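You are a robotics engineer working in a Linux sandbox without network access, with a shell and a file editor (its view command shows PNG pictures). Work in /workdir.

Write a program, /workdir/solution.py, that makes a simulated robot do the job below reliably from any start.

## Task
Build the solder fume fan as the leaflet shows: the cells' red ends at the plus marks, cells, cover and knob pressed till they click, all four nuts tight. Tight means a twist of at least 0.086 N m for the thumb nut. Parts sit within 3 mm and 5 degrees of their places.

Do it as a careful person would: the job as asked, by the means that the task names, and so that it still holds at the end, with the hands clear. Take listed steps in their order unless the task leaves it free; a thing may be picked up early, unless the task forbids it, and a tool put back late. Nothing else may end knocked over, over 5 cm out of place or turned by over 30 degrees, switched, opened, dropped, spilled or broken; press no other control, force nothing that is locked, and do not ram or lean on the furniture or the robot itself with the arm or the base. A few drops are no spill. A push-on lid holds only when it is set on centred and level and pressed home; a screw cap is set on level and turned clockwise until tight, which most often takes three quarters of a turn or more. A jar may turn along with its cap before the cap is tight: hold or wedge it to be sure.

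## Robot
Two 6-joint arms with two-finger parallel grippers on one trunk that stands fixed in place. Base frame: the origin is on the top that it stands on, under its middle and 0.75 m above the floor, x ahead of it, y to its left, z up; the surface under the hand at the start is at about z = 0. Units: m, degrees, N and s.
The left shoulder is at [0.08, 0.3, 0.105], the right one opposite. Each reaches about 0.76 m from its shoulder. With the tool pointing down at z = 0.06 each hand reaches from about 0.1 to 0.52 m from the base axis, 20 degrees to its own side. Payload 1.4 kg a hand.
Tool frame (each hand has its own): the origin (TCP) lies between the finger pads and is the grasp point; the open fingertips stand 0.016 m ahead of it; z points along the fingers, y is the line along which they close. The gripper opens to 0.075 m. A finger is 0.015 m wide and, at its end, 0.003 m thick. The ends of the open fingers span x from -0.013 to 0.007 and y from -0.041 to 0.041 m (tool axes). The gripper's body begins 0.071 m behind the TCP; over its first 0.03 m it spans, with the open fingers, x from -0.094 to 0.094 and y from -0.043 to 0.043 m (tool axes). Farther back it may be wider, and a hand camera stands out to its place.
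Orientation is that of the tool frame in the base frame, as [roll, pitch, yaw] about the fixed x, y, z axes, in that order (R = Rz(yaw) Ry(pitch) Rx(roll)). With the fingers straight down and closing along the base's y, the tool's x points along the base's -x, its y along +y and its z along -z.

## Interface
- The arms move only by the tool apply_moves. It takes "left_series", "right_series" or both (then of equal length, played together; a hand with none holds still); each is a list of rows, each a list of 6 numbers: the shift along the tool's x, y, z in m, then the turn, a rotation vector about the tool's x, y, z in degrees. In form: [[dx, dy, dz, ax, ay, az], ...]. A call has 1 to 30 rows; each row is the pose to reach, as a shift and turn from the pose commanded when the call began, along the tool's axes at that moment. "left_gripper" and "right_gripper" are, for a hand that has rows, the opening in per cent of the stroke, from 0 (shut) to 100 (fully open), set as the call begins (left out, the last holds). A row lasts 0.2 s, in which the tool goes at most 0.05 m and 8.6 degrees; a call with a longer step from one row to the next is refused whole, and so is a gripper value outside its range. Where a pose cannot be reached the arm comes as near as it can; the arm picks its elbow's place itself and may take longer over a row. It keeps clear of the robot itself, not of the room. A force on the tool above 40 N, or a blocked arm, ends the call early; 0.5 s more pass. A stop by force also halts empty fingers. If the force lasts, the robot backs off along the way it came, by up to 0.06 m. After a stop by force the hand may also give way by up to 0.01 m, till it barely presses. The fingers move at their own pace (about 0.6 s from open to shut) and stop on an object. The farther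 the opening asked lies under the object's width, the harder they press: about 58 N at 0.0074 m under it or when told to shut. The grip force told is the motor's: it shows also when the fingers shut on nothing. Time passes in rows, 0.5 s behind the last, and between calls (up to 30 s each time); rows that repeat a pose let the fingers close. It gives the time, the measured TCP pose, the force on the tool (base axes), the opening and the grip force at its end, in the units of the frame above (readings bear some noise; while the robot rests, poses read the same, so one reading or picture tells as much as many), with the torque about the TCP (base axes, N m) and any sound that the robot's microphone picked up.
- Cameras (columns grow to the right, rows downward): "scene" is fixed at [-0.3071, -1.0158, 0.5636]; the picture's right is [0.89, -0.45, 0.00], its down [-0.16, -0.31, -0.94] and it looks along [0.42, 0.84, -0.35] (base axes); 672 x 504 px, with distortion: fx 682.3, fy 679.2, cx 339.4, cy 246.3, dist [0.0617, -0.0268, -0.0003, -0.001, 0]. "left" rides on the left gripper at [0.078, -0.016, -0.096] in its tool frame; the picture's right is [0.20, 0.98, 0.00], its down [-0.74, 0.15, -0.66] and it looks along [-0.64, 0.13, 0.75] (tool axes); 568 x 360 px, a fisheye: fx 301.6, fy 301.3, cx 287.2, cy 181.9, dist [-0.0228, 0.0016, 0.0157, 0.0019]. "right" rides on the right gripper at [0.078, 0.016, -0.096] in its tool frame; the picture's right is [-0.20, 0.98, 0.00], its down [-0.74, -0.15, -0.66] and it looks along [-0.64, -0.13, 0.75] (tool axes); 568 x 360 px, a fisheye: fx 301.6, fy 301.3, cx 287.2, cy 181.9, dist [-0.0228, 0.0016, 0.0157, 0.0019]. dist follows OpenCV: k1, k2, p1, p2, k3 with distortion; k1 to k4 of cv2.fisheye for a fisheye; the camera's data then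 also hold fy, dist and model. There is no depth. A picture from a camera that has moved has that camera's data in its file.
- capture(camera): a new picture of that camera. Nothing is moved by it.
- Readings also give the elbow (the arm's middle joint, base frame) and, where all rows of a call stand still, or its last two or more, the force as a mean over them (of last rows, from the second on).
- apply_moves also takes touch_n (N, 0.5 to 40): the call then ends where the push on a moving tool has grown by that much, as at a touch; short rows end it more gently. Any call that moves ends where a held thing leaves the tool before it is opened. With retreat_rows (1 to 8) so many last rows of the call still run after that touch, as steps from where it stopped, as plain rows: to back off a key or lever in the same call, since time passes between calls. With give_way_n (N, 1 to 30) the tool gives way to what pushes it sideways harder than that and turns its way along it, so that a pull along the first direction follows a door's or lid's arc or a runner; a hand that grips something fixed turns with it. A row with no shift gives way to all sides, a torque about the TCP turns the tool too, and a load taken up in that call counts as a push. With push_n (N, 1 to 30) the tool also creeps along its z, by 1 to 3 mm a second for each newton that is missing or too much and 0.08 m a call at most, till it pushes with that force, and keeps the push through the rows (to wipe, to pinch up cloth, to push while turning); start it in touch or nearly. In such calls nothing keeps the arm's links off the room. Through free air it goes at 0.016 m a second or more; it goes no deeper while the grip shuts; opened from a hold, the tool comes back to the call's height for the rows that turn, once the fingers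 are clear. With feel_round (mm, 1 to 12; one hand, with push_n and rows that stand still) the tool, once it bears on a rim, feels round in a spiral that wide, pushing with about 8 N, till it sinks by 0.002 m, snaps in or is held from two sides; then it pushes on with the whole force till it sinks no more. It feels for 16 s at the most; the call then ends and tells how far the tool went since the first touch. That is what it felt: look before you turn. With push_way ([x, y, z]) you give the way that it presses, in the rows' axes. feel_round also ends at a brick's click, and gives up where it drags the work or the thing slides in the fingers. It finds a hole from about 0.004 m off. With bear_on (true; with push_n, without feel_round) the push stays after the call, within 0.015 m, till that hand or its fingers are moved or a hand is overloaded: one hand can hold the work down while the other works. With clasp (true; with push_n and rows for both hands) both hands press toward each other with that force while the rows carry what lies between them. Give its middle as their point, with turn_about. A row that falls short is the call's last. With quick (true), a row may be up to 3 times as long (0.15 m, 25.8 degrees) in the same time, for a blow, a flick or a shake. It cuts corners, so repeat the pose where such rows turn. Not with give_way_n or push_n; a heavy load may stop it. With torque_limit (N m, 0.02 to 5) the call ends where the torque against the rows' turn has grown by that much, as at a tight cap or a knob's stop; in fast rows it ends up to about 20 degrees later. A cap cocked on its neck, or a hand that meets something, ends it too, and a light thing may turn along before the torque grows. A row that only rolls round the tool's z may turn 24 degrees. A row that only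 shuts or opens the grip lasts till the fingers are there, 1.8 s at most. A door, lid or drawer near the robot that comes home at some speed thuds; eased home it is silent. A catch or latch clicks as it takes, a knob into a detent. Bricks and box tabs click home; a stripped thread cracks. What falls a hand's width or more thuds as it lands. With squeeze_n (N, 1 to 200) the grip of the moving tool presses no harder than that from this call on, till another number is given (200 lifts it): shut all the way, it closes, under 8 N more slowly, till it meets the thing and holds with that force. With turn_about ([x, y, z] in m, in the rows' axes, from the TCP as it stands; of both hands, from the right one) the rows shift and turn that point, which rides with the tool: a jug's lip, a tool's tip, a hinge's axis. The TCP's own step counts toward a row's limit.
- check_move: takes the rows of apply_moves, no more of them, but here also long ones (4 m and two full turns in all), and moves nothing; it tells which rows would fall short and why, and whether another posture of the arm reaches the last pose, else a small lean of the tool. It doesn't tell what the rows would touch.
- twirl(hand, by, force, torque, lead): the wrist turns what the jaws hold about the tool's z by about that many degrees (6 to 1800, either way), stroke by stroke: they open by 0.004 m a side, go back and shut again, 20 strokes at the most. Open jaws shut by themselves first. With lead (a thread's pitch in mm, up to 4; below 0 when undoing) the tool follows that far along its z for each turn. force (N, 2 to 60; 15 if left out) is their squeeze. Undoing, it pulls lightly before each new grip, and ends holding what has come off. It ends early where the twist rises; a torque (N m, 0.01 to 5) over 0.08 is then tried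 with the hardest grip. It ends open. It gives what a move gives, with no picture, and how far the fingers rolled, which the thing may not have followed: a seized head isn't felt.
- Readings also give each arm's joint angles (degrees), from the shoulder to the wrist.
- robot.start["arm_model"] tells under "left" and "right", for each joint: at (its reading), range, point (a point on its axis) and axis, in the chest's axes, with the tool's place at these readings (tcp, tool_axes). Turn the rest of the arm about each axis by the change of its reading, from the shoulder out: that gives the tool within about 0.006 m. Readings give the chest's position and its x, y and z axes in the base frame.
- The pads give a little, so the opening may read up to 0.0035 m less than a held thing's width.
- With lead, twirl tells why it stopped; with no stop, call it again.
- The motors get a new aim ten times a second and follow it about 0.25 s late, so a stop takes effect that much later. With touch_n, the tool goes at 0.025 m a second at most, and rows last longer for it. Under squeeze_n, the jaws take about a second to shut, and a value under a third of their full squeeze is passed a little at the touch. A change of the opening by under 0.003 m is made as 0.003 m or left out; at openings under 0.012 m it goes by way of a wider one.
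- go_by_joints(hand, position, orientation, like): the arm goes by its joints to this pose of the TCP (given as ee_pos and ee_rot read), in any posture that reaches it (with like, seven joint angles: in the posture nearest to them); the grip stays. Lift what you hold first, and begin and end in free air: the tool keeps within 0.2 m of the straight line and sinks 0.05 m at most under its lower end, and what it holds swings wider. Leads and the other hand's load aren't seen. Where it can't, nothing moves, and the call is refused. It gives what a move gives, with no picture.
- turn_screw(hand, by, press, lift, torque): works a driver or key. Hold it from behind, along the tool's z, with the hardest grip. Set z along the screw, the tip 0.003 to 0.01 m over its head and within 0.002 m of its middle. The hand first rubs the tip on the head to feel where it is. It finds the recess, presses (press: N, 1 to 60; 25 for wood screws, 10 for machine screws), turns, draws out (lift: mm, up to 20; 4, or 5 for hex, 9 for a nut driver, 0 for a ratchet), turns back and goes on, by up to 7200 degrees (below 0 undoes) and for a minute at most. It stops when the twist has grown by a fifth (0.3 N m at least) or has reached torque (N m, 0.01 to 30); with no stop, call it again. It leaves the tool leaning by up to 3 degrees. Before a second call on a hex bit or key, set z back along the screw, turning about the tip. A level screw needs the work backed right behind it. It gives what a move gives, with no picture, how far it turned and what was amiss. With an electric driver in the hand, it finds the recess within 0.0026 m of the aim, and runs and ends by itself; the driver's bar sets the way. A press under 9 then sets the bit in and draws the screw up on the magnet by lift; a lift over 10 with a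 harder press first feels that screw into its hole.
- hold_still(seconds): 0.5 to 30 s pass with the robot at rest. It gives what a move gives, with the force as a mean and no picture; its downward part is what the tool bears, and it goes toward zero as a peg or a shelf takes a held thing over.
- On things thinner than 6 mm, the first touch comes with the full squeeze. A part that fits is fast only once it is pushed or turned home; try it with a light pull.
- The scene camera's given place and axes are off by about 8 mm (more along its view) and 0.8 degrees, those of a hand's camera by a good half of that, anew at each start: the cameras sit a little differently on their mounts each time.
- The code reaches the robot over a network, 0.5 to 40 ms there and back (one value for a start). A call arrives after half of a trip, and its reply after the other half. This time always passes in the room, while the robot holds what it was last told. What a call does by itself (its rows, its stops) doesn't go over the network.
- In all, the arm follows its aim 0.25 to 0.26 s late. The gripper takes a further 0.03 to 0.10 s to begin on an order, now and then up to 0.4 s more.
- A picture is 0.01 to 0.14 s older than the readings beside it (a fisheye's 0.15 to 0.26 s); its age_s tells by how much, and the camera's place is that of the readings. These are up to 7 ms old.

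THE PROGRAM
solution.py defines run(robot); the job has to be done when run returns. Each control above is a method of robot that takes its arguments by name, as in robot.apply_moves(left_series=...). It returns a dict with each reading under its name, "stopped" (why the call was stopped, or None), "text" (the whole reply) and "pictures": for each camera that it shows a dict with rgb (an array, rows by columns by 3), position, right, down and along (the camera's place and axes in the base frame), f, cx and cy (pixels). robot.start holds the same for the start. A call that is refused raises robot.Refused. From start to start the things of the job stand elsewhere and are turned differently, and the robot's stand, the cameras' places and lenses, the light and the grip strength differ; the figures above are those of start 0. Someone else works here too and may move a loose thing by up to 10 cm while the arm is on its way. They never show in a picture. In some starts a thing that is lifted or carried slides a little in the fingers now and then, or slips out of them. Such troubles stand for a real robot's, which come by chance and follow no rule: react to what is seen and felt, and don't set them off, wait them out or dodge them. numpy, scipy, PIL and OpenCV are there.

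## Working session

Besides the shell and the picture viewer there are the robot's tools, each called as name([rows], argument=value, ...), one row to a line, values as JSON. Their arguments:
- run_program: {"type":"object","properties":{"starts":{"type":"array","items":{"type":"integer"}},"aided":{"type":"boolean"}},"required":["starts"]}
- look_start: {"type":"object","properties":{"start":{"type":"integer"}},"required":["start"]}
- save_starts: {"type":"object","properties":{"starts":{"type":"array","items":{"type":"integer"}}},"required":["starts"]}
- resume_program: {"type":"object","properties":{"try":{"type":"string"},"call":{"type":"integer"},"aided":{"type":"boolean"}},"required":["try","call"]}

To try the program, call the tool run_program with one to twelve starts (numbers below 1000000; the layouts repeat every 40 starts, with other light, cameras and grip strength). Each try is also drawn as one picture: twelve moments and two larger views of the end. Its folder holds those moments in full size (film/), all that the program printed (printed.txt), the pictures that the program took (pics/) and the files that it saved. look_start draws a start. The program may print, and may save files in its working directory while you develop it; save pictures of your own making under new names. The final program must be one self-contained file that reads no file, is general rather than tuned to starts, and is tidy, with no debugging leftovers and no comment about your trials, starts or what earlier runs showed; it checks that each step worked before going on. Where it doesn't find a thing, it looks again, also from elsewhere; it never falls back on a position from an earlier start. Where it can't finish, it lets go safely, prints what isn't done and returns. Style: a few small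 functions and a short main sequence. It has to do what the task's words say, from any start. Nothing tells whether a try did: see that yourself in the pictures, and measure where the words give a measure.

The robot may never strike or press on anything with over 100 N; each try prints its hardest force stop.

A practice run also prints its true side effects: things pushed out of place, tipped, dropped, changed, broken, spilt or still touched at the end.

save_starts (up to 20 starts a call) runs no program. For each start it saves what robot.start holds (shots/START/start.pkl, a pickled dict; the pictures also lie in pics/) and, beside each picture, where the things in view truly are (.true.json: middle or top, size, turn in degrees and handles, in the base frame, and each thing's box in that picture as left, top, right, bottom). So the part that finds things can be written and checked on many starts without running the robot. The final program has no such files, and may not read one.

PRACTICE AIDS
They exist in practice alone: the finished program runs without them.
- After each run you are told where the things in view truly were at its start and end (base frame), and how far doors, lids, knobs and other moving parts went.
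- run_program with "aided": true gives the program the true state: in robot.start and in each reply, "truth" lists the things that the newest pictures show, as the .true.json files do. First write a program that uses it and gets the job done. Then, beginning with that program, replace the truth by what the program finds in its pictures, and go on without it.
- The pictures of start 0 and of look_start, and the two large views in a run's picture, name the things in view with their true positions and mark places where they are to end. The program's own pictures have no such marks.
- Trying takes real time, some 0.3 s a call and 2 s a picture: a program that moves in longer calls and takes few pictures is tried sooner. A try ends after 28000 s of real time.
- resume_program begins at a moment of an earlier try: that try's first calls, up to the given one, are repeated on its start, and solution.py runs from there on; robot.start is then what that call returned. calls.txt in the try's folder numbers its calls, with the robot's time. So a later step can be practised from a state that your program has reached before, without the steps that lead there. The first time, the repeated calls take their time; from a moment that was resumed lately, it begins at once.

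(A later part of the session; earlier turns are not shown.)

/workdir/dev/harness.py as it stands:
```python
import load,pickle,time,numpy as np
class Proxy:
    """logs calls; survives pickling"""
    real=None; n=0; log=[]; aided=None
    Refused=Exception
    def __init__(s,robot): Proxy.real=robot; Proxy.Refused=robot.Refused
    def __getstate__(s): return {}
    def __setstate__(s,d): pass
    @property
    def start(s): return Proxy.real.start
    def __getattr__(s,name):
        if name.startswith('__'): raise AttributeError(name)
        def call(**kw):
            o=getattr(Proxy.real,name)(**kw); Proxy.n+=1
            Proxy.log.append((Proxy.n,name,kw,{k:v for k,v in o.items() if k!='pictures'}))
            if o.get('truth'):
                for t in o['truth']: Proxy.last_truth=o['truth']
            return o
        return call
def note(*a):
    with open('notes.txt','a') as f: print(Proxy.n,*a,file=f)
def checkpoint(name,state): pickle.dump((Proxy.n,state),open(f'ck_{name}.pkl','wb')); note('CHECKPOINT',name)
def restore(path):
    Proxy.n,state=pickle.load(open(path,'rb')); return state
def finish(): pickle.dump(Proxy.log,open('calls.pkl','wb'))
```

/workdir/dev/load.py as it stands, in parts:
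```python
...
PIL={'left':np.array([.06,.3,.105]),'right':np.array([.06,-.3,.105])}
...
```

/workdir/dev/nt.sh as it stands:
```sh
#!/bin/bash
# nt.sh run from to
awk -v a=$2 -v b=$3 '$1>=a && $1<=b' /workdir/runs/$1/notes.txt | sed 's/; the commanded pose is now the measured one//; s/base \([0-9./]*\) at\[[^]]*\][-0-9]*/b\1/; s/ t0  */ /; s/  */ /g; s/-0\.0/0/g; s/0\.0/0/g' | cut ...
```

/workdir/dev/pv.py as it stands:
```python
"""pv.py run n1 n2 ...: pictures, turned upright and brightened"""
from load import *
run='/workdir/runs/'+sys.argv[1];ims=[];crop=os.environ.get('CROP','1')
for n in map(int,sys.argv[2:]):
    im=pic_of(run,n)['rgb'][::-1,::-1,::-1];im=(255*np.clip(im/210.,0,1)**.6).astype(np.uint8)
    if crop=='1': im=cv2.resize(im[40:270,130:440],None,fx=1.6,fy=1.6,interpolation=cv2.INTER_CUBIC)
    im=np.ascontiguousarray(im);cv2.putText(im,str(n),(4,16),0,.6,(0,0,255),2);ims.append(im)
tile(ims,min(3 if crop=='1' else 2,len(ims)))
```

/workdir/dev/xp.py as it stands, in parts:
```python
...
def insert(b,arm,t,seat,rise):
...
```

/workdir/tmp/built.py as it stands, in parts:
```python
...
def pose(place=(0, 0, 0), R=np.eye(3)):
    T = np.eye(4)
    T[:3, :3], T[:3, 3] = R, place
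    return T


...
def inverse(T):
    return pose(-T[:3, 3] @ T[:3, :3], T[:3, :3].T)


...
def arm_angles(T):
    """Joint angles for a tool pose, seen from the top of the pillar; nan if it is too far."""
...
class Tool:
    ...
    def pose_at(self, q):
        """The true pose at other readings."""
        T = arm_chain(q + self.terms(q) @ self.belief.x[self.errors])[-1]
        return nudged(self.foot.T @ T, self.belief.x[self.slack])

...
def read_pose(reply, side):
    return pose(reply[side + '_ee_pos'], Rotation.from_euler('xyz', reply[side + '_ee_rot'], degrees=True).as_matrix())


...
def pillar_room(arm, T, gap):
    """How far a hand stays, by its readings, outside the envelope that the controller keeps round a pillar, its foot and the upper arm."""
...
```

```bash
cd /workdir && sed -i 's/; s\/-0\\.0\/0\/g; s\/0\\.0\/0\/g//' dev/nt.sh; cat dev/nt.sh | tail -1; grep -h "stroke\|STEP 1[2-5]\|!!" runs/029_start4/notes.txt | awk '$1>520' | sed 's/.*stroke angle/ /; s/False None//; s/\[.*,\(.*\)\]/\1/; s/turned//' | cut -c1-50 | tr '\n' '|'; echo; echo; dev/nt.sh 029_start7 690 860 140 | grep -v "grip 0.0 ->"
```

```text
awk -v a=$2 -v b=$3 '$1>=a && $1<=b' /workdir/runs/$1/notes.txt | sed 's/; the commanded pose is now the measured one//; s/base \([0-9./]*\) at\[[^]]*\][-0-9]*/b\1/; s/ t0  */ /; s/  */ /g' | cut -c1-${4:-170}
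  -170  1175 h 0.96   0.01|  -170  1410 h 0.50   0.01|  -170  1645 h -0.14   0.07|  -170  1880 h -0.78   0.03|  -90  2035 h -1.17 True STOP  -0.04|539 t956 STEP 14 nut cpu 100 rss 300|  -120  120 h 2.46   0.02|  -180  240 h 3.40   0.06|  -180  480 h 2.88   0.02|  -180  720 h 2.31   0.01|  -180  960 h 1.99   0.04|  -180  1200 h 1.24   0.01|  -180  1440 h 0.69   0.04|  -180  1680 h 0.19   0.08|  -180  1920 h -0.43   0.05|  -91  2071 h -1.03 True STOP  -0.07|609 t1114 STEP 15 nut cpu 111 rss 300|  -135  135 h 3.27   0.03|  -70  240 h 3.59   0.03|  -70  480 h 3.31   0.0|  -70  720 h 3.06   0.02|  -70  960 h 2.67   0.02|  -70  1200 h 2.30   0.03|  -70  1440 h 1.85   0.03|  -70  1680 h 1.74   0.01|  -70  1920 h 1.35   0.06|  34  2056 h 0.97 True STOP  -0.11|686 t1287 STEP 12 nut cpu 120 rss 300|  157  60 h -0.26 True STOP  -0.09|695 t1301 STEP 13 nut cpu 122 rss 300|  162  60 h -0.25 True STOP  0.02|704 t1313 STEP 14 nut cpu 123 rss 300|  171  60 h -0.23 True STOP  -0.05|713 t1325 STEP 15 nut cpu 125 rss 300|  166  60 h -0.41 True STOP  -0.07|724 t1344 !! The fume fan is built. |

690 tighten r f0.86 nut 0.64/49 on[67. 33.5 67. ] y60 t1.5 b0.00/0 
692 t1059 heard None F [-0.2 -1.2 -0.5]
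692 t1059 stroke angle 28 turned 2067 h -0.39 True STOP [0.06, -0.01, -0.09]
693 t1061 grip 28.9 -> 28.6 0N
694 t1062 STEP 13 nut cpu 114 rss 297
694 t1062 choose left at[237.9 153.4 0. ]5 lean 10 head -40 ideal 0.5
698 approach l f1.00 nut 0.89/47 at[237.9 152.8 0. ]5 
700 approach l f0.99 nut 0.85/48 at[237.8 152.9 0. ]5 
702 approach l f0.92 nut 0.82/46 at[237.6 153. 0. ]5 
704 approach l f0.92 nut 0.78/45 at[237.8 153. 0. ]5 lastmiss[-2.3 -2.1 -0.6|0.0 0.0 -0.0]
706 approach l f0.92 nut 0.85/45 at[237.7 153. 0. ]5 lastmiss[-0.1 -1.8 0.6|-0.0 0.0 -0.0]
709 pick l f0.95 nut 0.84/30 in[-0.4 0.0 0.2|0.0 0.7 -0.0] 
712 enter l f0.98 nut 0.93/29 in[-0.7 0.1 0.6|0.1 1.7 -0.0] b0.71/29 
714 enter l f0.98 nut 0.90/29 in[-1.0 0.2 0.9|0.1 1.1 -0.0] b0.65/31 
716 enter l f0.99 nut 0.93/29 in[-1.2 0.2 1.2|0.1 0.6 -0.0] b0.73/32 lastmiss[-3.0 -1.9 -0.0|0.0 0.0 -0.0]
718 enter l f0.99 nut 0.90/29 in[-1.4 0.2 1.4|0.1 0.2 -0.0] b0.72/31 lastmiss[-0.9 -1.9 -0.0|0.0 0.0 -0.0]
720 enter l f0.96 nut 0.93/29 in[-1.6 0.3 1.6|0.1 -0.1 -0.0] b0.71/30 lastmiss[-1.0 -1.0 -0.0|0.0 0.0 -0.0]
722 enter l f0.98 nut 0.93/30 in[-1.8 0.3 1.8|0.1 -0.4 -0.0] b0.63/33 lastmiss[-0.1 -1.0 -0.0|0.0 0.0 -0.0]
723 t1102 move -1.4 h 2.1 [1.1, 0.1, 0.0] gap 15.6
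724 t1107 stroke angle -110 turned 110 h 1.71 False None [0.16, 0.11, 0.07]
725 t1108 grip 21.9 -> 21.8 0N
727 finish l f0.91 b0.64/121 nut 0.65/48 on[16.7 33.3 70.1] y120 t0.6 
731 tighten l f0.86 nut 0.78/48 on[16.7 33.3 70.6] y120 t0.6 b0.73/187 
733 tighten l f0.74 nut 0.72/50 on[17. 33.4 71. ] y120 t0.5 b0.68/189 
735 t1130 stroke angle 0 turned 240 h 3.62 False None [0.04, 0.07, 0.03]
737 tighten l f0.77 nut 0.69/49 on[17.2 33.6 71.1] y120 t0.6 b0.69/186 
739 t1144 stroke angle 0 turned 480 h 3.72 False None [-0.06, -0.01, 0.04]
741 tighten l f0.73 nut 0.69/50 on[17.6 33.8 71.1] y120 t0.7 b0.69/189 
743 t1158 stroke angle 0 turned 720 h 3.67 False None [0.01, -0.04, 0.02]
745 tighten l f0.75 nut 0.71/50 on[17.7 33.9 70.8] y120 t0.7 b0.68/190 
747 t1171 stroke angle 0 turned 960 h 3.43 False None [-0.02, -0.07, 0.03]
749 tighten l f0.73 nut 0.71/49 on[17.9 33.9 70.6] y120 t0.8 b0.69/189 
751 t1185 stroke angle 0 turned 1200 h 3.19 False None [0.04, 0.01, 0.01]
753 tighten l f0.73 nut 0.70/50 on[18.1 34.1 70.6] y120 t0.8 b0.68/187 
753 !! Setback: a nut does not come tight. @try_step,tighten
755 t1193 grip 28.9 -> 28.6 0N
756 tighten l f0.87 nut 0.80/47 on[18. 34.1 70.9] y120 t0.8 b0.73/183 
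758 tighten l f0.79 nut 0.73/49 on[18. 34.2 70.5] y120 t0.8 b0.69/187 
760 t1205 stroke angle -175 turned 235 h 3.09 False None [-0.05, 0.03, 0.05]
762 tighten l f0.72 nut 0.72/49 on[18.3 34.2 70.3] y120 t0.9 b0.70/189 
764 t1217 stroke angle -180 turned 475 h 2.94 False None [-0.03, -0.01, 0.0]
766 tighten l f0.76 nut 0.69/49 on[18.5 34.3 70.1] y119 t0.9 b0.68/189 
768 t1230 stroke angle -180 turned 715 h 2.69 False None [0.04, 0.04, 0.04]
770 tighten l f0.78 nut 0.76/49 on[18.4 34.4 69.8] y119 t0.9 b0.68/186 
772 t1242 heard None F [-0.8 1.4 -1. ]
772 t1242 stroke angle -102 turned 877 h 2.43 False STOP [-0.04, 0.04, -0.07]
774 tighten l f0.71 nut 0.77/49 on[18.6 34.3 69.5] y120 t0.9 b0.60/190 
776 t1249 heard None F [ 2.9 -5.4 1.5]
776 t1249 stroke angle 48 turned 937 h 2.11 False STOP [0.07, -0.12, -0.15]
778 tighten l f0.68 nut 0.71/49 on[18.8 34.4 69.7] y120 t0.9 b0.55/194 
780 t1254 heard None F [ 1.4 -1.8 -0.1]
780 t1254 stroke angle 43 turned 997 h 2.33 False STOP [0.13, 0.05, -0.09]
782 tighten l f0.74 nut 0.77/50 on[18.8 34.5 69.7] y119 t0.9 b0.68/186 
784 t1259 heard None F [ 2.9 -4. 1. ]
784 t1259 stroke angle 57 turned 1057 h 2.30 False STOP [0.04, -0.08, -0.1]
785 t1261 grip 28.9 -> 28.9 0N
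786 tighten l f0.68 nut 0.77/49 on[18.8 34.4 69.7] y119 t0.7 b0.56/186 
788 t1264 heard None F [ 1.7 -2.4 2. ]
788 t1264 stroke angle 47 turned 1117 h 2.30 False STOP [-0.03, -0.17, -0.11]
790 tighten l f0.67 nut 0.72/49 on[18.5 34.5 69.6] y120 t0.8 b0.72/195 
792 t1269 heard None F [ 1.3 -2.6 0.7]
792 t1269 stroke angle 59 turned 1177 h 2.22 False STOP [-0.13, -0.21, -0.1]
793 t1271 grip 28.9 -> 28.9 0N
794 tighten l f0.67 nut 0.77/49 on[18.6 34.3 69.5] y120 t0.9 b0.69/188 
796 t1274 heard None F [ 1.4 -2. 0.9]
796 t1274 stroke angle 48 turned 1237 h 2.15 False STOP [0.05, -0.07, -0.1]
798 tighten l f0.73 nut 0.75/50 on[18.7 34.4 69.5] y119 t0.9 b0.67/190 
800 t1279 heard None F [ 0.8 -0.4 0. ]
800 t1279 stroke angle 48 turned 1297 h 2.10 False STOP [0.07, -0.12, -0.06]
802 tighten l f0.74 nut 0.78/50 on[18.7 34.5 69.6] y119 t0.8 b0.68/188 
804 t1284 heard None F [ 2.1 -1.3 -0.1]
804 t1284 stroke angle 49 turned 1357 h 2.22 False STOP [-0.02, -0.1, -0.09]
806 tighten l f0.66 nut 0.78/50 on[18.8 34.6 69.7] y119 t0.8 b0.67/191 
808 t1289 heard None F [ 0.3 -0.1 -0.1]
808 t1289 stroke angle 49 turned 1417 h 2.34 False STOP [0.03, -0.05, -0.1]
810 tighten l f0.74 nut 0.81/50 on[19.1 34.6 70.1] y119 t0.9 b0.67/187 
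810 !! Setback: a nut does not come tight. @try_step,tighten
810 choose right on[19.1 34.6 70.1] y119 t0.9 lean 0 head 56 ideal 0.5
814 approach r f0.90 nut 0.72/46 on[18.6 33.4 69.9] y119 t1.0 
816 approach r f0.74 nut 0.63/48 on[19.1 33.5 69.9] y119 t1.1 
818 approach r f0.69 nut 0.65/49 on[19.3 33.3 69.9] y119 t1.2 
820 approach r f0.70 nut 0.62/49 on[19.4 33.1 69.8] y119 t1.3 lastmiss[-1.4 0.2 2.3|0.0 0.0 -0.0]
823 pick r f0.84 nut 0.66/32 in[-2.5 -0.2 3.9|0.1 4.8 -0.0] 
826 enter r f0.80 nut 0.00/0 in[-3.3 -0.4 5.3|0.0 5.7 0.0] b0.00/0 
828 enter r f0.80 nut 0.00/0 in[-3.5 -0.4 5.5|0.1 5.3 -0.0] b0.00/0 
830 enter r f0.78 nut 0.67/32 in[-3.6 -0.4 5.6|0.0 5.0 0.0] b0.00/0 lastmiss[-0.4 0.9 0.0|0.0 0.0 0.0]
832 enter r f0.78 nut 0.70/32 in[-3.8 -0.5 5.7|-0.0 4.7 0.0] b0.00/0 lastmiss[-1.5 0.5 0.0|0.0 0.0 0.0]
834 enter r f0.74 nut 0.67/32 in[-3.8 -0.5 5.8|-0.0 4.6 0.0] b0.00/0 lastmiss[-1.4 0.0 0.0|0.0 0.0 0.0]
836 enter r f0.72 nut 0.68/32 in[-3.8 -0.5 5.7|-0.0 4.4 0.0] b0.00/0 lastmiss[-1.4 -0.2 0.0|0.0 0.0 0.0]
838 enter r f0.73 nut 0.64/32 in[-3.8 -0.5 5.8|-0.0 4.4 0.0] b0.00/0 lastmiss[-1.2 -2.2 0.0|0.0 0.0 0.0]
840 enter r f0.73 nut 0.00/0 in[-3.8 -0.4 5.8|-0.0 4.3 0.0] b0.47/90 lastmiss[-1.2 -2.0 0.0|0.0 0.0 0.0]
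842 enter r f0.75 nut 0.62/32 in[-3.8 -0.5 5.8|-0.0 4.3 0.0] b0.49/92 lastmiss[-1.2 -2.3 0.0|0.0 0.0 0.0]
844 enter r f0.76 nut 0.64/32 in[-3.8 -0.5 5.8|0.0 4.2 0.0] b0.00/0 lastmiss[-1.1 -1.9 0.0|0.0 0.0 0.0]
846 enter r f0.77 nut 0.61/32 in[-3.8 -0.5 5.8|-0.0 4.2 0.0] b0.00/0 lastmiss[-1.1 -1.6 0.0|-0.0 0.0 0.0]
846 !! Setback: the nut did not go in. @try_step,mount,enter
846 aside nut
848 t1352 heard None F [-0.4 -2.9 21. ]
849 put_aside r f0.88 nut 0.61/32 in[-3.7 -0.5 5.7|-0.0 4.0 -0.0] 
850 t1354 heard None F [-0.9 -2.8 36.7]
851 t1356 heard None F [-1. -7. 36.2]
851 t1356 grip 21.9 -> 21.1 0N
852 t1358 choose right at[279.3 -92.7 0. ]-58 lean 0 head 2 ideal 0.5
854 t1363 heard None F [ 2.3 -0.6 16.3]
855 approach r f0.76 nut 0.00/0 at[279.3 -92.7 0. ]-58 LOST 
855 !! Setback: the nut is not where it should be. @try_step,mount,pick,approach,require
855 find nut
858 inspect [279. -93. 0.] False
860 t1373 grip 75.0 -> 74.5 0N
```

```bash
cd /workdir && dev/nt.sh 029_start11 392 407 200; python - <<'E'
import sys;sys.path.insert(0,'/workdir/dev')
from load import *
L=pickle.load(open('/workdir/runs/029_start11/calls.pkl','rb'))
for l in L[394:403]:
    if l[1]!='apply_moves': continue
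    s='left' if 'left_series' in l[2] else 'right';o=l[3];k=[k for k in o if 'reach' in k]
    T=read_pose(o,s);q=arm_angles(inverse(pose(PIL[s]))@T)
    print(l[0],s,len(l[2][s+'_series']),(T[:3,3]*1e3).round(),q.round(),o[s+'_joint angles'],'gap %.0f'%(o[s+'_finger_gap']*1e3),str(o[k[0]])[:200] if k else '')
E
echo; dev/nt.sh 029_start10 92 140 160
```

```text
392 enter r f0.95 frame 0.72/213 in[-0.2 -0.1 0.2|0.4 -0.1 0.0] b0.79/78 lastmiss[-0.2 0.7 -0.0|-0.0 0.0 0.0]
393 t663 move 16.0 h 19.5 [0.0, 0.3, 0.2] gap 58.8
394 t665 move -4.0 h -0.1 [-0.3, -0.1, 1.5] gap 58.8
395 t666 move -2.1 h -0.1 [-0.1, -1.7, -1.2] gap 58.8
396 t668 grip 65.0 -> 64.9 0N
398 finish r f0.96 b0.93/81 frame 0.93/200 on[42. 7.8 50.1] y0 t0.2 
398 STEP 10 filter cpu 107 rss 294
398 choose right at[ -15. -306.5 0. ]7 lean -20 head 97 ideal 0.9
402 t682 !! Setback: no way leads to a pose. @try_step,mount,pick,approach,bring,travel
402 t682 choose right at[ -15. -306.5 0. ]7 lean -20 head 97 ideal 0.9
406 t689 !! Setback: no way leads to a pose. @try_step,mount,pick,approach,bring,travel
406 t689 choose right at[ -15. -306.5 0. ]7 lean -20 head 97 ideal 0.9
395 right 3 [223.  18.  71.] [ 60.  13. 102.  48.  12.  21.] [59.9, 13.2, 0.0, 101.7, 48.4, 78.2, -20.5] gap 59 
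396 right 4 [222.  19.  72.] [ 60.  13. 102.  48.  12.  20.] [60.0, 13.1, 0.0, 101.7, 48.4, 78.2, -20.4] gap 65 
397 right 5 [222.  17.  96.] [60. 12. 97. 54. 12. 21.] [59.8, 12.3, 0.0, 97.3, 53.9, 77.9, -20.9] gap 65 
399 right 4 [223.  16. 136.] [60. 12. 89. 63. 12. 21.] [59.6, 11.8, 0.0, 88.8, 62.7, 77.9, -21.1] gap 65 
400 right 20 [ -10. -235.  106.] [ 94. -26. 135.  82.  24.   3.] [93.9, -25.7, 0.0, 134.6, 82.1, 65.9, -2.7] gap 51 row 12 (row 12: the arm would meet the robot's body; short by 0.019 m and 2.0 degrees)
401 right 30 [ 152. -276.   85.] [ 38. -11. 131.  85.  -0.  55.] [37.9, -10.6, 0.0, 131.2, 84.7, 90.4, -55.4] gap 51 row 21 (row 21: the arm would meet the robot's body; short by 0.018 m and 3.0 degrees)
402 right 23 [  58. -187.  106.] [ 67. -26. 131.  79.  22.  24.] [66.5, -25.5, 0.0, 130.6, 78.8, 67.5, -23.9] gap 51 row 13 (row 13: the arm would meet the robot's body; short by 0.036 m and 6.0 degrees)
403 right 3 [  57. -189.  140.] [ 65. -27. 123.  86.  23.  25.] [65.3, -26.7, 0.0, 123.5, 86.2, 66.7, -25.0] gap 51 

93 approach l f0.88 cover 0.76/134 at[341.1 -88.2 -0. ]112 lastmiss[-0.5 1.3 -2.1|-0.0 0.0 0.1]
94 t165 grip 0.0 -> 57.0 60N
96 pick l f0.87 cover 0.73/119 in[-1.1 0.1 0.1|-0.0 -0.1 -0.1] 
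99 enter l f0.96 cover 0.00/0 in[-1.2 0.1 0.1|0.0 -0.1 -0.1] b0.00/0 LOST 
99 !! Setback: the base is not where it should be. @try_step,mount,enter,require
99 find base
102 inspect [193. 79. 0.] True
102 found base at[193.5 78.7 0.3]-90
102 aside cover
105 put_aside l f0.97 cover 0.77/119 in[-1.1 0.1 0.1|-0.0 -0.2 -0.1] 
107 t186 grip 63.0 -> 62.9 0N
108 t188 choose left at[315.4 6.7 0. ]120 lean 10 head -60 ideal 1.8
110 t191 grip 72.0 -> 71.8 0N
111 approach l f0.97 cover 0.80/129 at[315.4 7.1 -0. ]120 
113 approach l f0.99 cover 0.82/133 at[315.4 7.1 -0.1]120 
115 approach l f0.99 cover 0.81/134 at[315.5 7. -0.1]120 
116 t197 grip 0.0 -> 57.0 60N
118 pick l f0.96 cover 0.72/120 in[0.0 0.1 0.2|0.0 -0.1 -0.0] 
121 enter l f0.97 cover 0.00/0 in[-0.1 0.1 0.4|0.1 -0.0 -0.1] b0.56/215 
123 enter l f0.96 cover 0.57/120 in[-0.0 0.1 0.3|0.0 -0.1 -0.1] b0.71/253 
124 t208 move 13.0 h 14.9 [0.6, 0.6, 1.1] gap 57.0
125 t210 move -4.0 h 0.5 [0.4, -1.1, 3.5] gap 57.0
126 t211 bear 7 z 0.0 tilt 0.5 [-0.1, -0.8, 8.2] [0.13, 0.12, 0.04]
127 t212 bear 12 z -0.8 tilt 1.2 [-1.0, 0.0, 11.5] [-0.01, 0.05, 0.07]
128 t214 heard None F [-0.2 -1. 15.9]
128 t214 bear 17 z -1.4 tilt 1.5 [-0.2, -1.0, 15.9] [0.11, 0.17, 0.06]
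129 t215 heard snap F [-0.4 -2.5 17.2]
129 t215 bear 22 z -3.2 tilt 2.0 [-0.4, -2.5, 17.2] [0.19, -0.12, 0.13]
130 t218 move -5.2 h -0.6 [1.5, -2.0, 4.9] gap 57.0
131 t220 grip 63.0 -> 62.9 0N
133 finish l f0.99 b0.90/461 
133 STEP 3 knob cpu 49 rss 298
133 choose left at[243.9 -48.2 -0.2]2 lean 0 head -58 ideal 2.8
136 approach l f0.76 knob 0.00/0 at[243.8 -48.2 -0.2]2 LOST 
136 !! Setback: the knob is not where it should be. @try_step,mount,pick,approach,require
136 find knob
139 inspect [244. -48. -0.] False
```

```bash
cd /workdir && dev/nt.sh 029_start10 137 260 120 | grep -v "grip\|enter\|move\|heard" | awk '{printf "%s | ", $0} END{print ""}' | sed 's/inspect//g; s/False/F/g' | cut -c1-2200; echo; dev/nt.sh 029_start10 405 425 170;  echo; dev/nt.sh 029_start10 605 665 170; cat tmp/rp.log
```

```text
139  [244. -48. -0.] F | 144  [184. -48. 0.] F | 147  [490. -44. 0.] F | 157  [532. -54. 0.] F | 170  [512. -14. 0.] F | 184  [530. 140. 0.] F | 189  [544. 394. 0.] F | 191  [532. 114. 0.] F | 197  [544. -86. 0.] F | 201  [ 518. -244. 0.] F | 207  [554. 424. 0.] F | 210 !! Setback: no knob was found. @try_step | 210 find knob | 213  [244. -48. -0.] True | 213 found knob at[186.3 -45.9 -0. ]0 | 213 choose left at[186.3 -45.9 -0. ]0 lean 0 head -75 ideal 3.0 | 216 approach l f0.74 knob 0.74/43 at[186. -45.8 -0. ]-0  | 218 approach l f0.74 knob 0.63/44 at[185.8 -45.8 -0. ]-1  | 220 approach l f0.53 knob 0.61/46 at[186.3 -45.5 -0.1]-2  | 223 pick l f0.86 knob 0.66/27 in[-0.9 0.1 0.2|0.0 -0.8 0.0]  | 231 t412 bear 7 z -1.3 tilt 1.2 [0.1, -0.6, 6.8] [0.13, 0.06, 0.03] | 232 t414 bear 12 z -2.4 tilt 1.8 [-0.2, -0.2, 10.2] [0.14, 0.06, 0.04] | 233 t415 bear 17 z -3.8 tilt 2.5 [1.1, -2.3, 12.7] [0.23, 0.2, 0.07] | 237 finish l f0.93 b0.86/416  | 237 STEP 4 spacer cpu 61 rss 298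 | 237 choose left at[ 89.6 100.9 0. ]-1 lean 0 head -76 ideal 0.6 | 240 approach l f0.94 spacer 0.95/45 at[ 89.5 100.8 0. ]-1  | 242 approach l f0.72 spacer 0.88/49 at[ 89.4 100.9 0. ]-0  | 244 approach l f0.51 spacer 0.83/50 at[ 89.4 100.8 0. ]-0  | 247 pick l f0.87 spacer 0.57/29 in[0.0 0.0 0.1|0.0 -0.4 0.0]  | 260 finish l f0.96 b0.91/358 spacer 0.90/35 on[66.7 32.7 16. ] y120 t0.6  | 260 STEP 5 spacer cpu 68 rss 298 | 260 choose left at[ 73.2 147.3 0. ]-1 lean 0 head -76 ideal 0.9 | 

405 t673 move -2.2 h -0.2 [-0.2, 1.7, -0.6] gap 58.8
406 t674 grip 65.0 -> 64.8 0N
408 finish l f1.00 b0.88/85 frame 0.84/201 on[42.2 7.8 50.2] y90 t0.4 
408 STEP 10 filter cpu 93 rss 298
408 choose left at[ -8.4 163.2 -0.2]79 lean 10 head 169 ideal 0.8
411 approach l f0.92 filter 0.94/63 at[ -7.2 159.8 -0.2]78 
413 approach l f0.87 filter 0.95/63 at[ -7.7 159.7 -0.2]78 
415 approach l f0.81 filter 0.80/63 at[ -7. 160. -0.2]78 
417 t691 grip 36.0 -> 38.5 18N
418 t693 !! Setback: the left hand was stopped (stopped in row 5 (left hand): the arm was blocked). @try_step,mount,pick,glide,send
418 t693 aside filter
421 put_aside l f0.84 filter 0.88/50 in[-0.7 -0.0 -0.6|0.0 1.0 -0.2] 
423 t706 grip 44.0 -> 44.4 0N
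424 t708 choose left at[198.9 -59.6 0. ]-150 lean 10 head -60 ideal 0.8

606 tighten l f0.85 nut 0.74/50 on[16.4 33.4 66.7] y30 t1.0 b0.95/83 
607 t1106 grip 0.0 -> 15.5 59N
608 t1116 stroke angle -180 turned 1960 h -0.70 False None [0.05, 0.02, 0.04]
610 tighten l f0.84 nut 0.66/50 on[16.3 33.6 66.2] y30 t1.2 b0.94/82 
611 t1122 grip 0.0 -> 15.5 60N
612 t1129 heard None F [0.6 1.6 0.7]
612 t1129 stroke angle -67 turned 2092 h -1.23 True STOP [-0.08, 0.19, -0.06]
613 t1130 grip 28.9 -> 28.5 0N
614 t1132 STEP 14 nut cpu 126 rss 298
614 t1132 choose left at[ 39.5 175.1 -0.2]3 lean 0 head -162 ideal 0.3
616 t1141 heard None F [-2.4 0.3 15.7]
617 approach l f0.96 nut 0.68/45 at[ 40.4 173.9 -0.2]3 
618 t1143 !! Setback: the left hand was stopped (stopped in row 4 (left hand): the force on the tool passed its limit at 44 N (the readings are from after the stop) (hand
618 t1143 choose left at[ 92. 189.9 -0. ]-1 lean 0 head -136 ideal 0.3
621 approach l f0.88 nut 0.00/0 at[ 92.8 189.6 -0. ]-2 
623 approach l f0.60 nut 0.48/47 at[ 93.5 189.9 -0. ]-2 
624 t1155 heard None F [-0.1 -2.1 16.6]
625 approach l f0.56 nut 0.51/47 at[ 93.4 189.3 -0. ]-2 
626 t1156 !! Setback: the left hand was stopped (left hand out of reach, approached as far as the arm can). @try_step,mount,pick,approach,glide,send
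626 t1156 choose left at[ 40.2 174.7 -0.2]3 lean 0 head -12 ideal 0.3
628 t1166 heard None F [ 2.9 -1.2 31. ]
629 approach l f0.79 nut 0.70/45 at[ 40.9 176.4 -0.2]3 
630 t1168 !! Setback: the left hand was stopped (stopped in row 3 (left hand): the force on the tool passed its limit at 51 N (the readings are from after the stop) (hand
630 t1168 choose left at[ 40.9 176.4 -0.2]3 lean 0 head 153 ideal 0.3
633 t1181 heard None F [-3.9 0.9 21.5]
634 approach l f0.91 nut 0.44/45 at[ 40.9 176.4 -0.2]3 LOST 
634 !! Setback: the nut is not where it should be. @try_step,mount,pick,approach,require
634 find nut
638 inspect [ 41. 176. -0.] True
638 found nut at[ 41. 175.2 -0.2]3
638 choose left at[ 93.9 189.9 -0. ]-2 lean 0 head 178 ideal 0.3
642 t1212 heard None F [-1.8 0.9 16.6]
643 approach l f0.77 nut 0.75/45 at[ 98.8 188. -0. ]-2 
644 t1213 !! Setback: the left hand was stopped (stopped in row 4 (left hand): the force on the tool passed its limit at 40 N (the readings are from after the stop) (hand
644 t1213 choose left at[ 98.8 188. -0. ]-2 lean 0 head -32 ideal 0.3
647 approach l f0.74 nut 0.00/0 at[ 98.8 187.9 -0. ]-2 LOST 
647 !! Setback: the nut is not where it should be. @try_step,mount,pick,approach,require
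647 find nut
650 inspect [ 99. 188. -0.] True
650 found nut at[ 95.2 189.6 -0. ]-2
650 choose left at[ 95.2 189.6 -0. ]-2 lean 10 head 13 ideal 0.3
654 approach l f1.00 nut 0.79/47 at[ 95.2 189.3 -0. ]-1 
656 approach l f0.91 nut 0.62/47 at[ 94.6 189.7 -0. ]-2 
657 t1242 !! Setback: the left hand was stopped (left hand out of reach, approached as far as the arm can). @try_step,mount,pick,approach,glide,send
657 t1242 choose left at[ 41.7 175. -0.1]3 lean 0 head 18 ideal 0.3
659 t1249 heard None F [ 2.4 0.1 20.2]
660 approach l f0.77 nut 0.68/45 at[ 43. 174.2 -0.1]3 
661 t1251 !! Setback: the left hand was stopped (stopped in row 4 (left hand): the force on the tool passed its limit at 41 N (the readings are from after the stop) (hand
661 t1251 choose left at[ 43. 174.2 -0.1]3 lean -10 head -72 ideal 0.3
664 approach l f0.81 nut 0.95/44 at[ 41.7 174.9 -0.1]3 
/workdir/runs/029_start1 162
```

View /workdir/runs/029_start10/film.png

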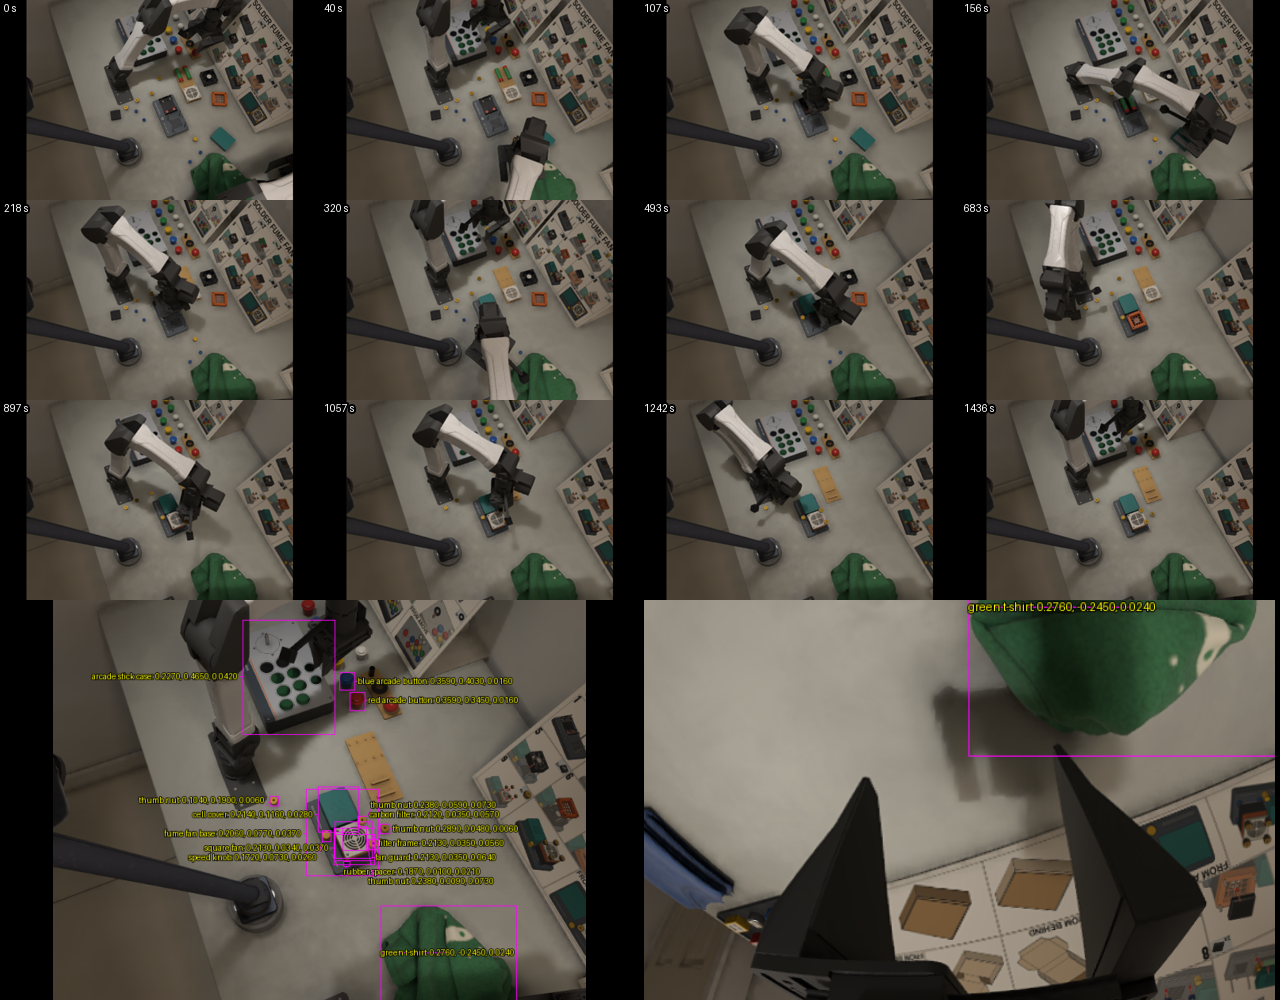

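```bash
cd /workdir && cat tmp/rp.log; cat > tmp/q6.py <<'E'
import sys;sys.path.insert(0,'/workdir/dev')
from load import *
import harness
R='/workdir/runs/029_start10';L=pickle.load(open(R+'/calls.pkl','rb'))
n,b,steps=pickle.load(open(R+'/ck_14.pkl','rb'));arm=b.arms[0]
print('foot',arm.tool.foot.T[:3,3]*1e3,'right',b.arms[1].tool.foot.T[:3,3]*1e3,'trunk',b.trunk.T[:3,3]*1e3,'base',b.base.T[:3,3]*1e3)
for n in (416,418,616,618,622,624,626,628,630,633,642,644,655,657,659,661,663,665,667):
    l=L[n-1]
    if l[1]!='apply_moves': continue
    o=l[3];T=read_pose(o,'left');q=arm_angles(inverse(arm.pillar)@T);E=arm.tool.pose_at(q);g=o['left_finger_gap']
    tips=act(E,np.array([(0,s*(g/2+3*MM),.015) for s in(1,-1)]));tip=tips[tips[:,1].argmax()]
    print(n,'read',(T[:3,3]*1e3).round(),'est',(E[:3,3]*1e3).round(),'tip',(tip*1e3).round(),q.round(),o['left_ft_force'],o['left_torque'],'room %.0f'%(pillar_room(arm,E,round(g,3))*1e3),(o['stopped'] or '')[25:60])
E
python tmp/q6.py; CROP=0 python dev/pv.py 029_start10 617 629 634 643
```

```text
/workdir/runs/029_start1 162
/workdir/runs/029_start4 211
/workdir/runs/029_start6 154
foot [ 80.92 301.68  98.95] right [  48.63 -303.86  104.94] trunk [-11.3   -1.37   0.16] base [194.2   76.57   0.23]
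416 read [-45. 126.  33.] est [ -4. 159.  20.] tip [ -2. 181.   6.] [-127.  -21.  143.   46.   -7.  -67.] [1.3, 1.3, -0.2] [-0.02, 0.02, -0.04] room 44 nd): the arm was blocked; the comma
418 read [-46. 127.  61.] est [ -5. 159.  49.] tip [ -3. 182.  35.] [-127.  -23.  137.   53.   -7.  -66.] [-0.6, -0.3, -0.8] [-0.04, 0.0, 0.03] room 61 nd): the arm was blocked; the comma
616 read [ -1. 138.  80.] est [ 37. 172.  72.] tip [ 31. 188.  57.] [-122.  -24.  134.   61.    2.  -41.] [-2.4, 0.3, 15.7] [0.67, -0.22, 0.08] room 44 
618 read [  3. 143.  80.] est [ 40. 177.  73.] tip [ 34. 193.  58.] [-121.  -25.  134.   62.    1.  -41.] [-0.8, 0.3, 4.0] [0.08, 0.02, 0.04] room 38 nd): the force on the tool passed i
622 read [ 73. 137.  41.] est [ 96. 176.  32.] tip [ 85. 188.  17.] [-98. -27. 144.  52.   2. -41.] [0.3, -1.5, 2.1] [0.11, -0.03, 0.01] room 19 
624 read [ 73. 136.  38.] est [ 97. 174.  28.] tip [ 85. 186.  13.] [-98. -27. 145.  50.   3. -41.] [-0.1, -2.1, 16.6] [0.74, 0.16, 0.09] room 17 
626 read [ 72. 136.  38.] est [ 96. 174.  28.] tip [ 84. 186.  13.] [-99. -27. 145.  50.   3. -40.] [-0.9, -2.2, 20.0] [0.96, 0.23, 0.09] room 15 
628 read [ 21. 151.  74.] est [ 39. 186.  67.] tip [ 42. 203.  52.] [-89. -32. 139.  66.   0.  74.] [2.9, -1.2, 31.0] [1.18, -0.29, -0.07] room 24 
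630 read [ 22. 155.  77.] est [ 38. 190.  70.] tip [ 42. 208.  56.] [-88. -32. 139.  68.  -0.  74.] [2.0, -0.6, 2.6] [0.11, 0.0, -0.04] room 20 nd): the force on the tool passed i
633 read [ -1. 139.  84.] est [ 40. 171.  72.] tip [ 48. 186.  56.] [-128.  -33.  138.   64.    3.  -81.] [-3.9, 0.9, 21.5] [0.91, -0.36, 0.11] room 43 
642 read [ 66. 151.  82.] est [ 94. 189.  71.] tip [ 95. 206.  56.] [-107.  -38.  140.   68.    2.  -76.] [-1.8, 0.9, 16.6] [0.72, 0.1, 0.08] room 27 
644 read [ 71. 152.  81.] est [ 98. 189.  69.] tip [ 99. 206.  54.] [-106.  -38.  141.   68.    2.  -77.] [0.0, 1.0, -0.4] [-0.06, -0.08, 0.0] room 26 nd): the force on the tool passed i
655 read [ 86. 144.  48.] est [ 97. 179.  36.] tip [ 96. 196.  20.] [-78. -37. 147.  59.  12.  89.] [0.6, -1.7, 2.5] [0.03, -0.02, 0.0] room 20 
657 read [ 87. 140.  43.] est [ 98. 176.  30.] tip [ 96. 192.  14.] [-78. -37. 148.  57.  12.  89.] [1.0, -1.4, 5.2] [0.17, 0.03, 0.01] room 21 
659 read [ 18. 150.  78.] est [ 37. 184.  68.] tip [ 31. 202.  54.] [-90. -37. 141.  70.   0. 106.] [2.4, 0.1, 20.2] [0.79, -0.03, -0.09] room 25 
661 read [ 19. 154.  79.] est [ 37. 189.  69.] tip [ 31. 207.  56.] [-89. -37. 141.  72.  -0. 105.] [0.5, 0.7, 4.2] [0.11, -0.07, 0.0] room 21 nd): the force on the tool passed i
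663 read [ 23. 133.  54.] est [ 44. 168.  55.] tip [ 60. 176.  40.] [-95. -11. 131.  61.  -2.  21.] [-0.1, -0.1, 1.3] [-0.02, 0.02, 0.04] room 46 
665 read [ 22. 132.  29.] est [ 44. 167.  29.] tip [ 60. 175.  14.] [-96.  -9. 135.  54.  -2.  22.] [-0.3, -0.4, 0.5] [0.02, 0.02, -0.01] room 45 
667 read [ 21. 132.  17.] est [ 43. 167.  17.] tip [ 59. 175.   2.] [-96.  -7. 137.  51.  -2.  22.] [0.8, 1.3, 3.0] [0.0, 0.04, 0.0] room 41 
```

View /workdir/tmp/a.png

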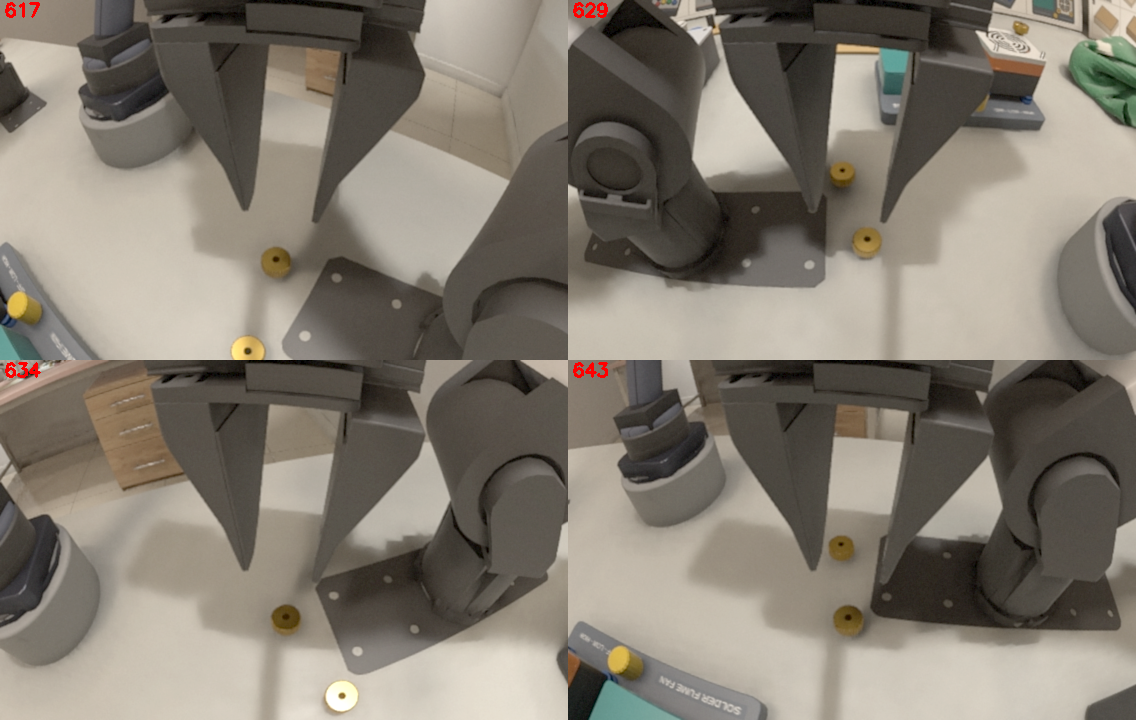

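```bash
cd /workdir; ls; wc -l src/*.py; cat tmp/rp.log | tail -5; nproc; ls dev
```

```text
dev
pics
runs
shots
solution.py
src
start0
tmp
  152 src/a_geom.py
  143 src/b_shapes.py
  130 src/c_view.py
  208 src/d_belief.py
  124 src/e_arm.py
   86 src/f_find.py
  240 src/g_bench.py
  113 src/h_plan.py
  361 src/i_job.py
 1557 total
/workdir/runs/029_start1 162
/workdir/runs/029_start4 211
/workdir/runs/029_start6 154
/workdir/runs/029_start8 158
2
__pycache__
arm0.py
ba.py
ba2.py
build.sh
cam0.py
cover.py
dv.py
ed.py
fing.py
fit0.py
harness.py
kin.py
load.py
mk.sh
mont.py
nt.sh
pv.py
reg.py
rp.py
sn.py
t.py
t_band.py
t_bare.py
t_col.py
t_dbg.py
t_dry.py
t_est.py
t_fil.py
t_fil2.py
t_find.py
t_hard.py
t_k.py
t_near.py
t_pfit.py
t_pfit2.py
t_pfit3.py
t_pil.py
t_plan.py
t_probe.py
t_stiff.py
t_stock.py
t_trunk.py
t_where.py
tr.py
xp.py
zoom.py
```

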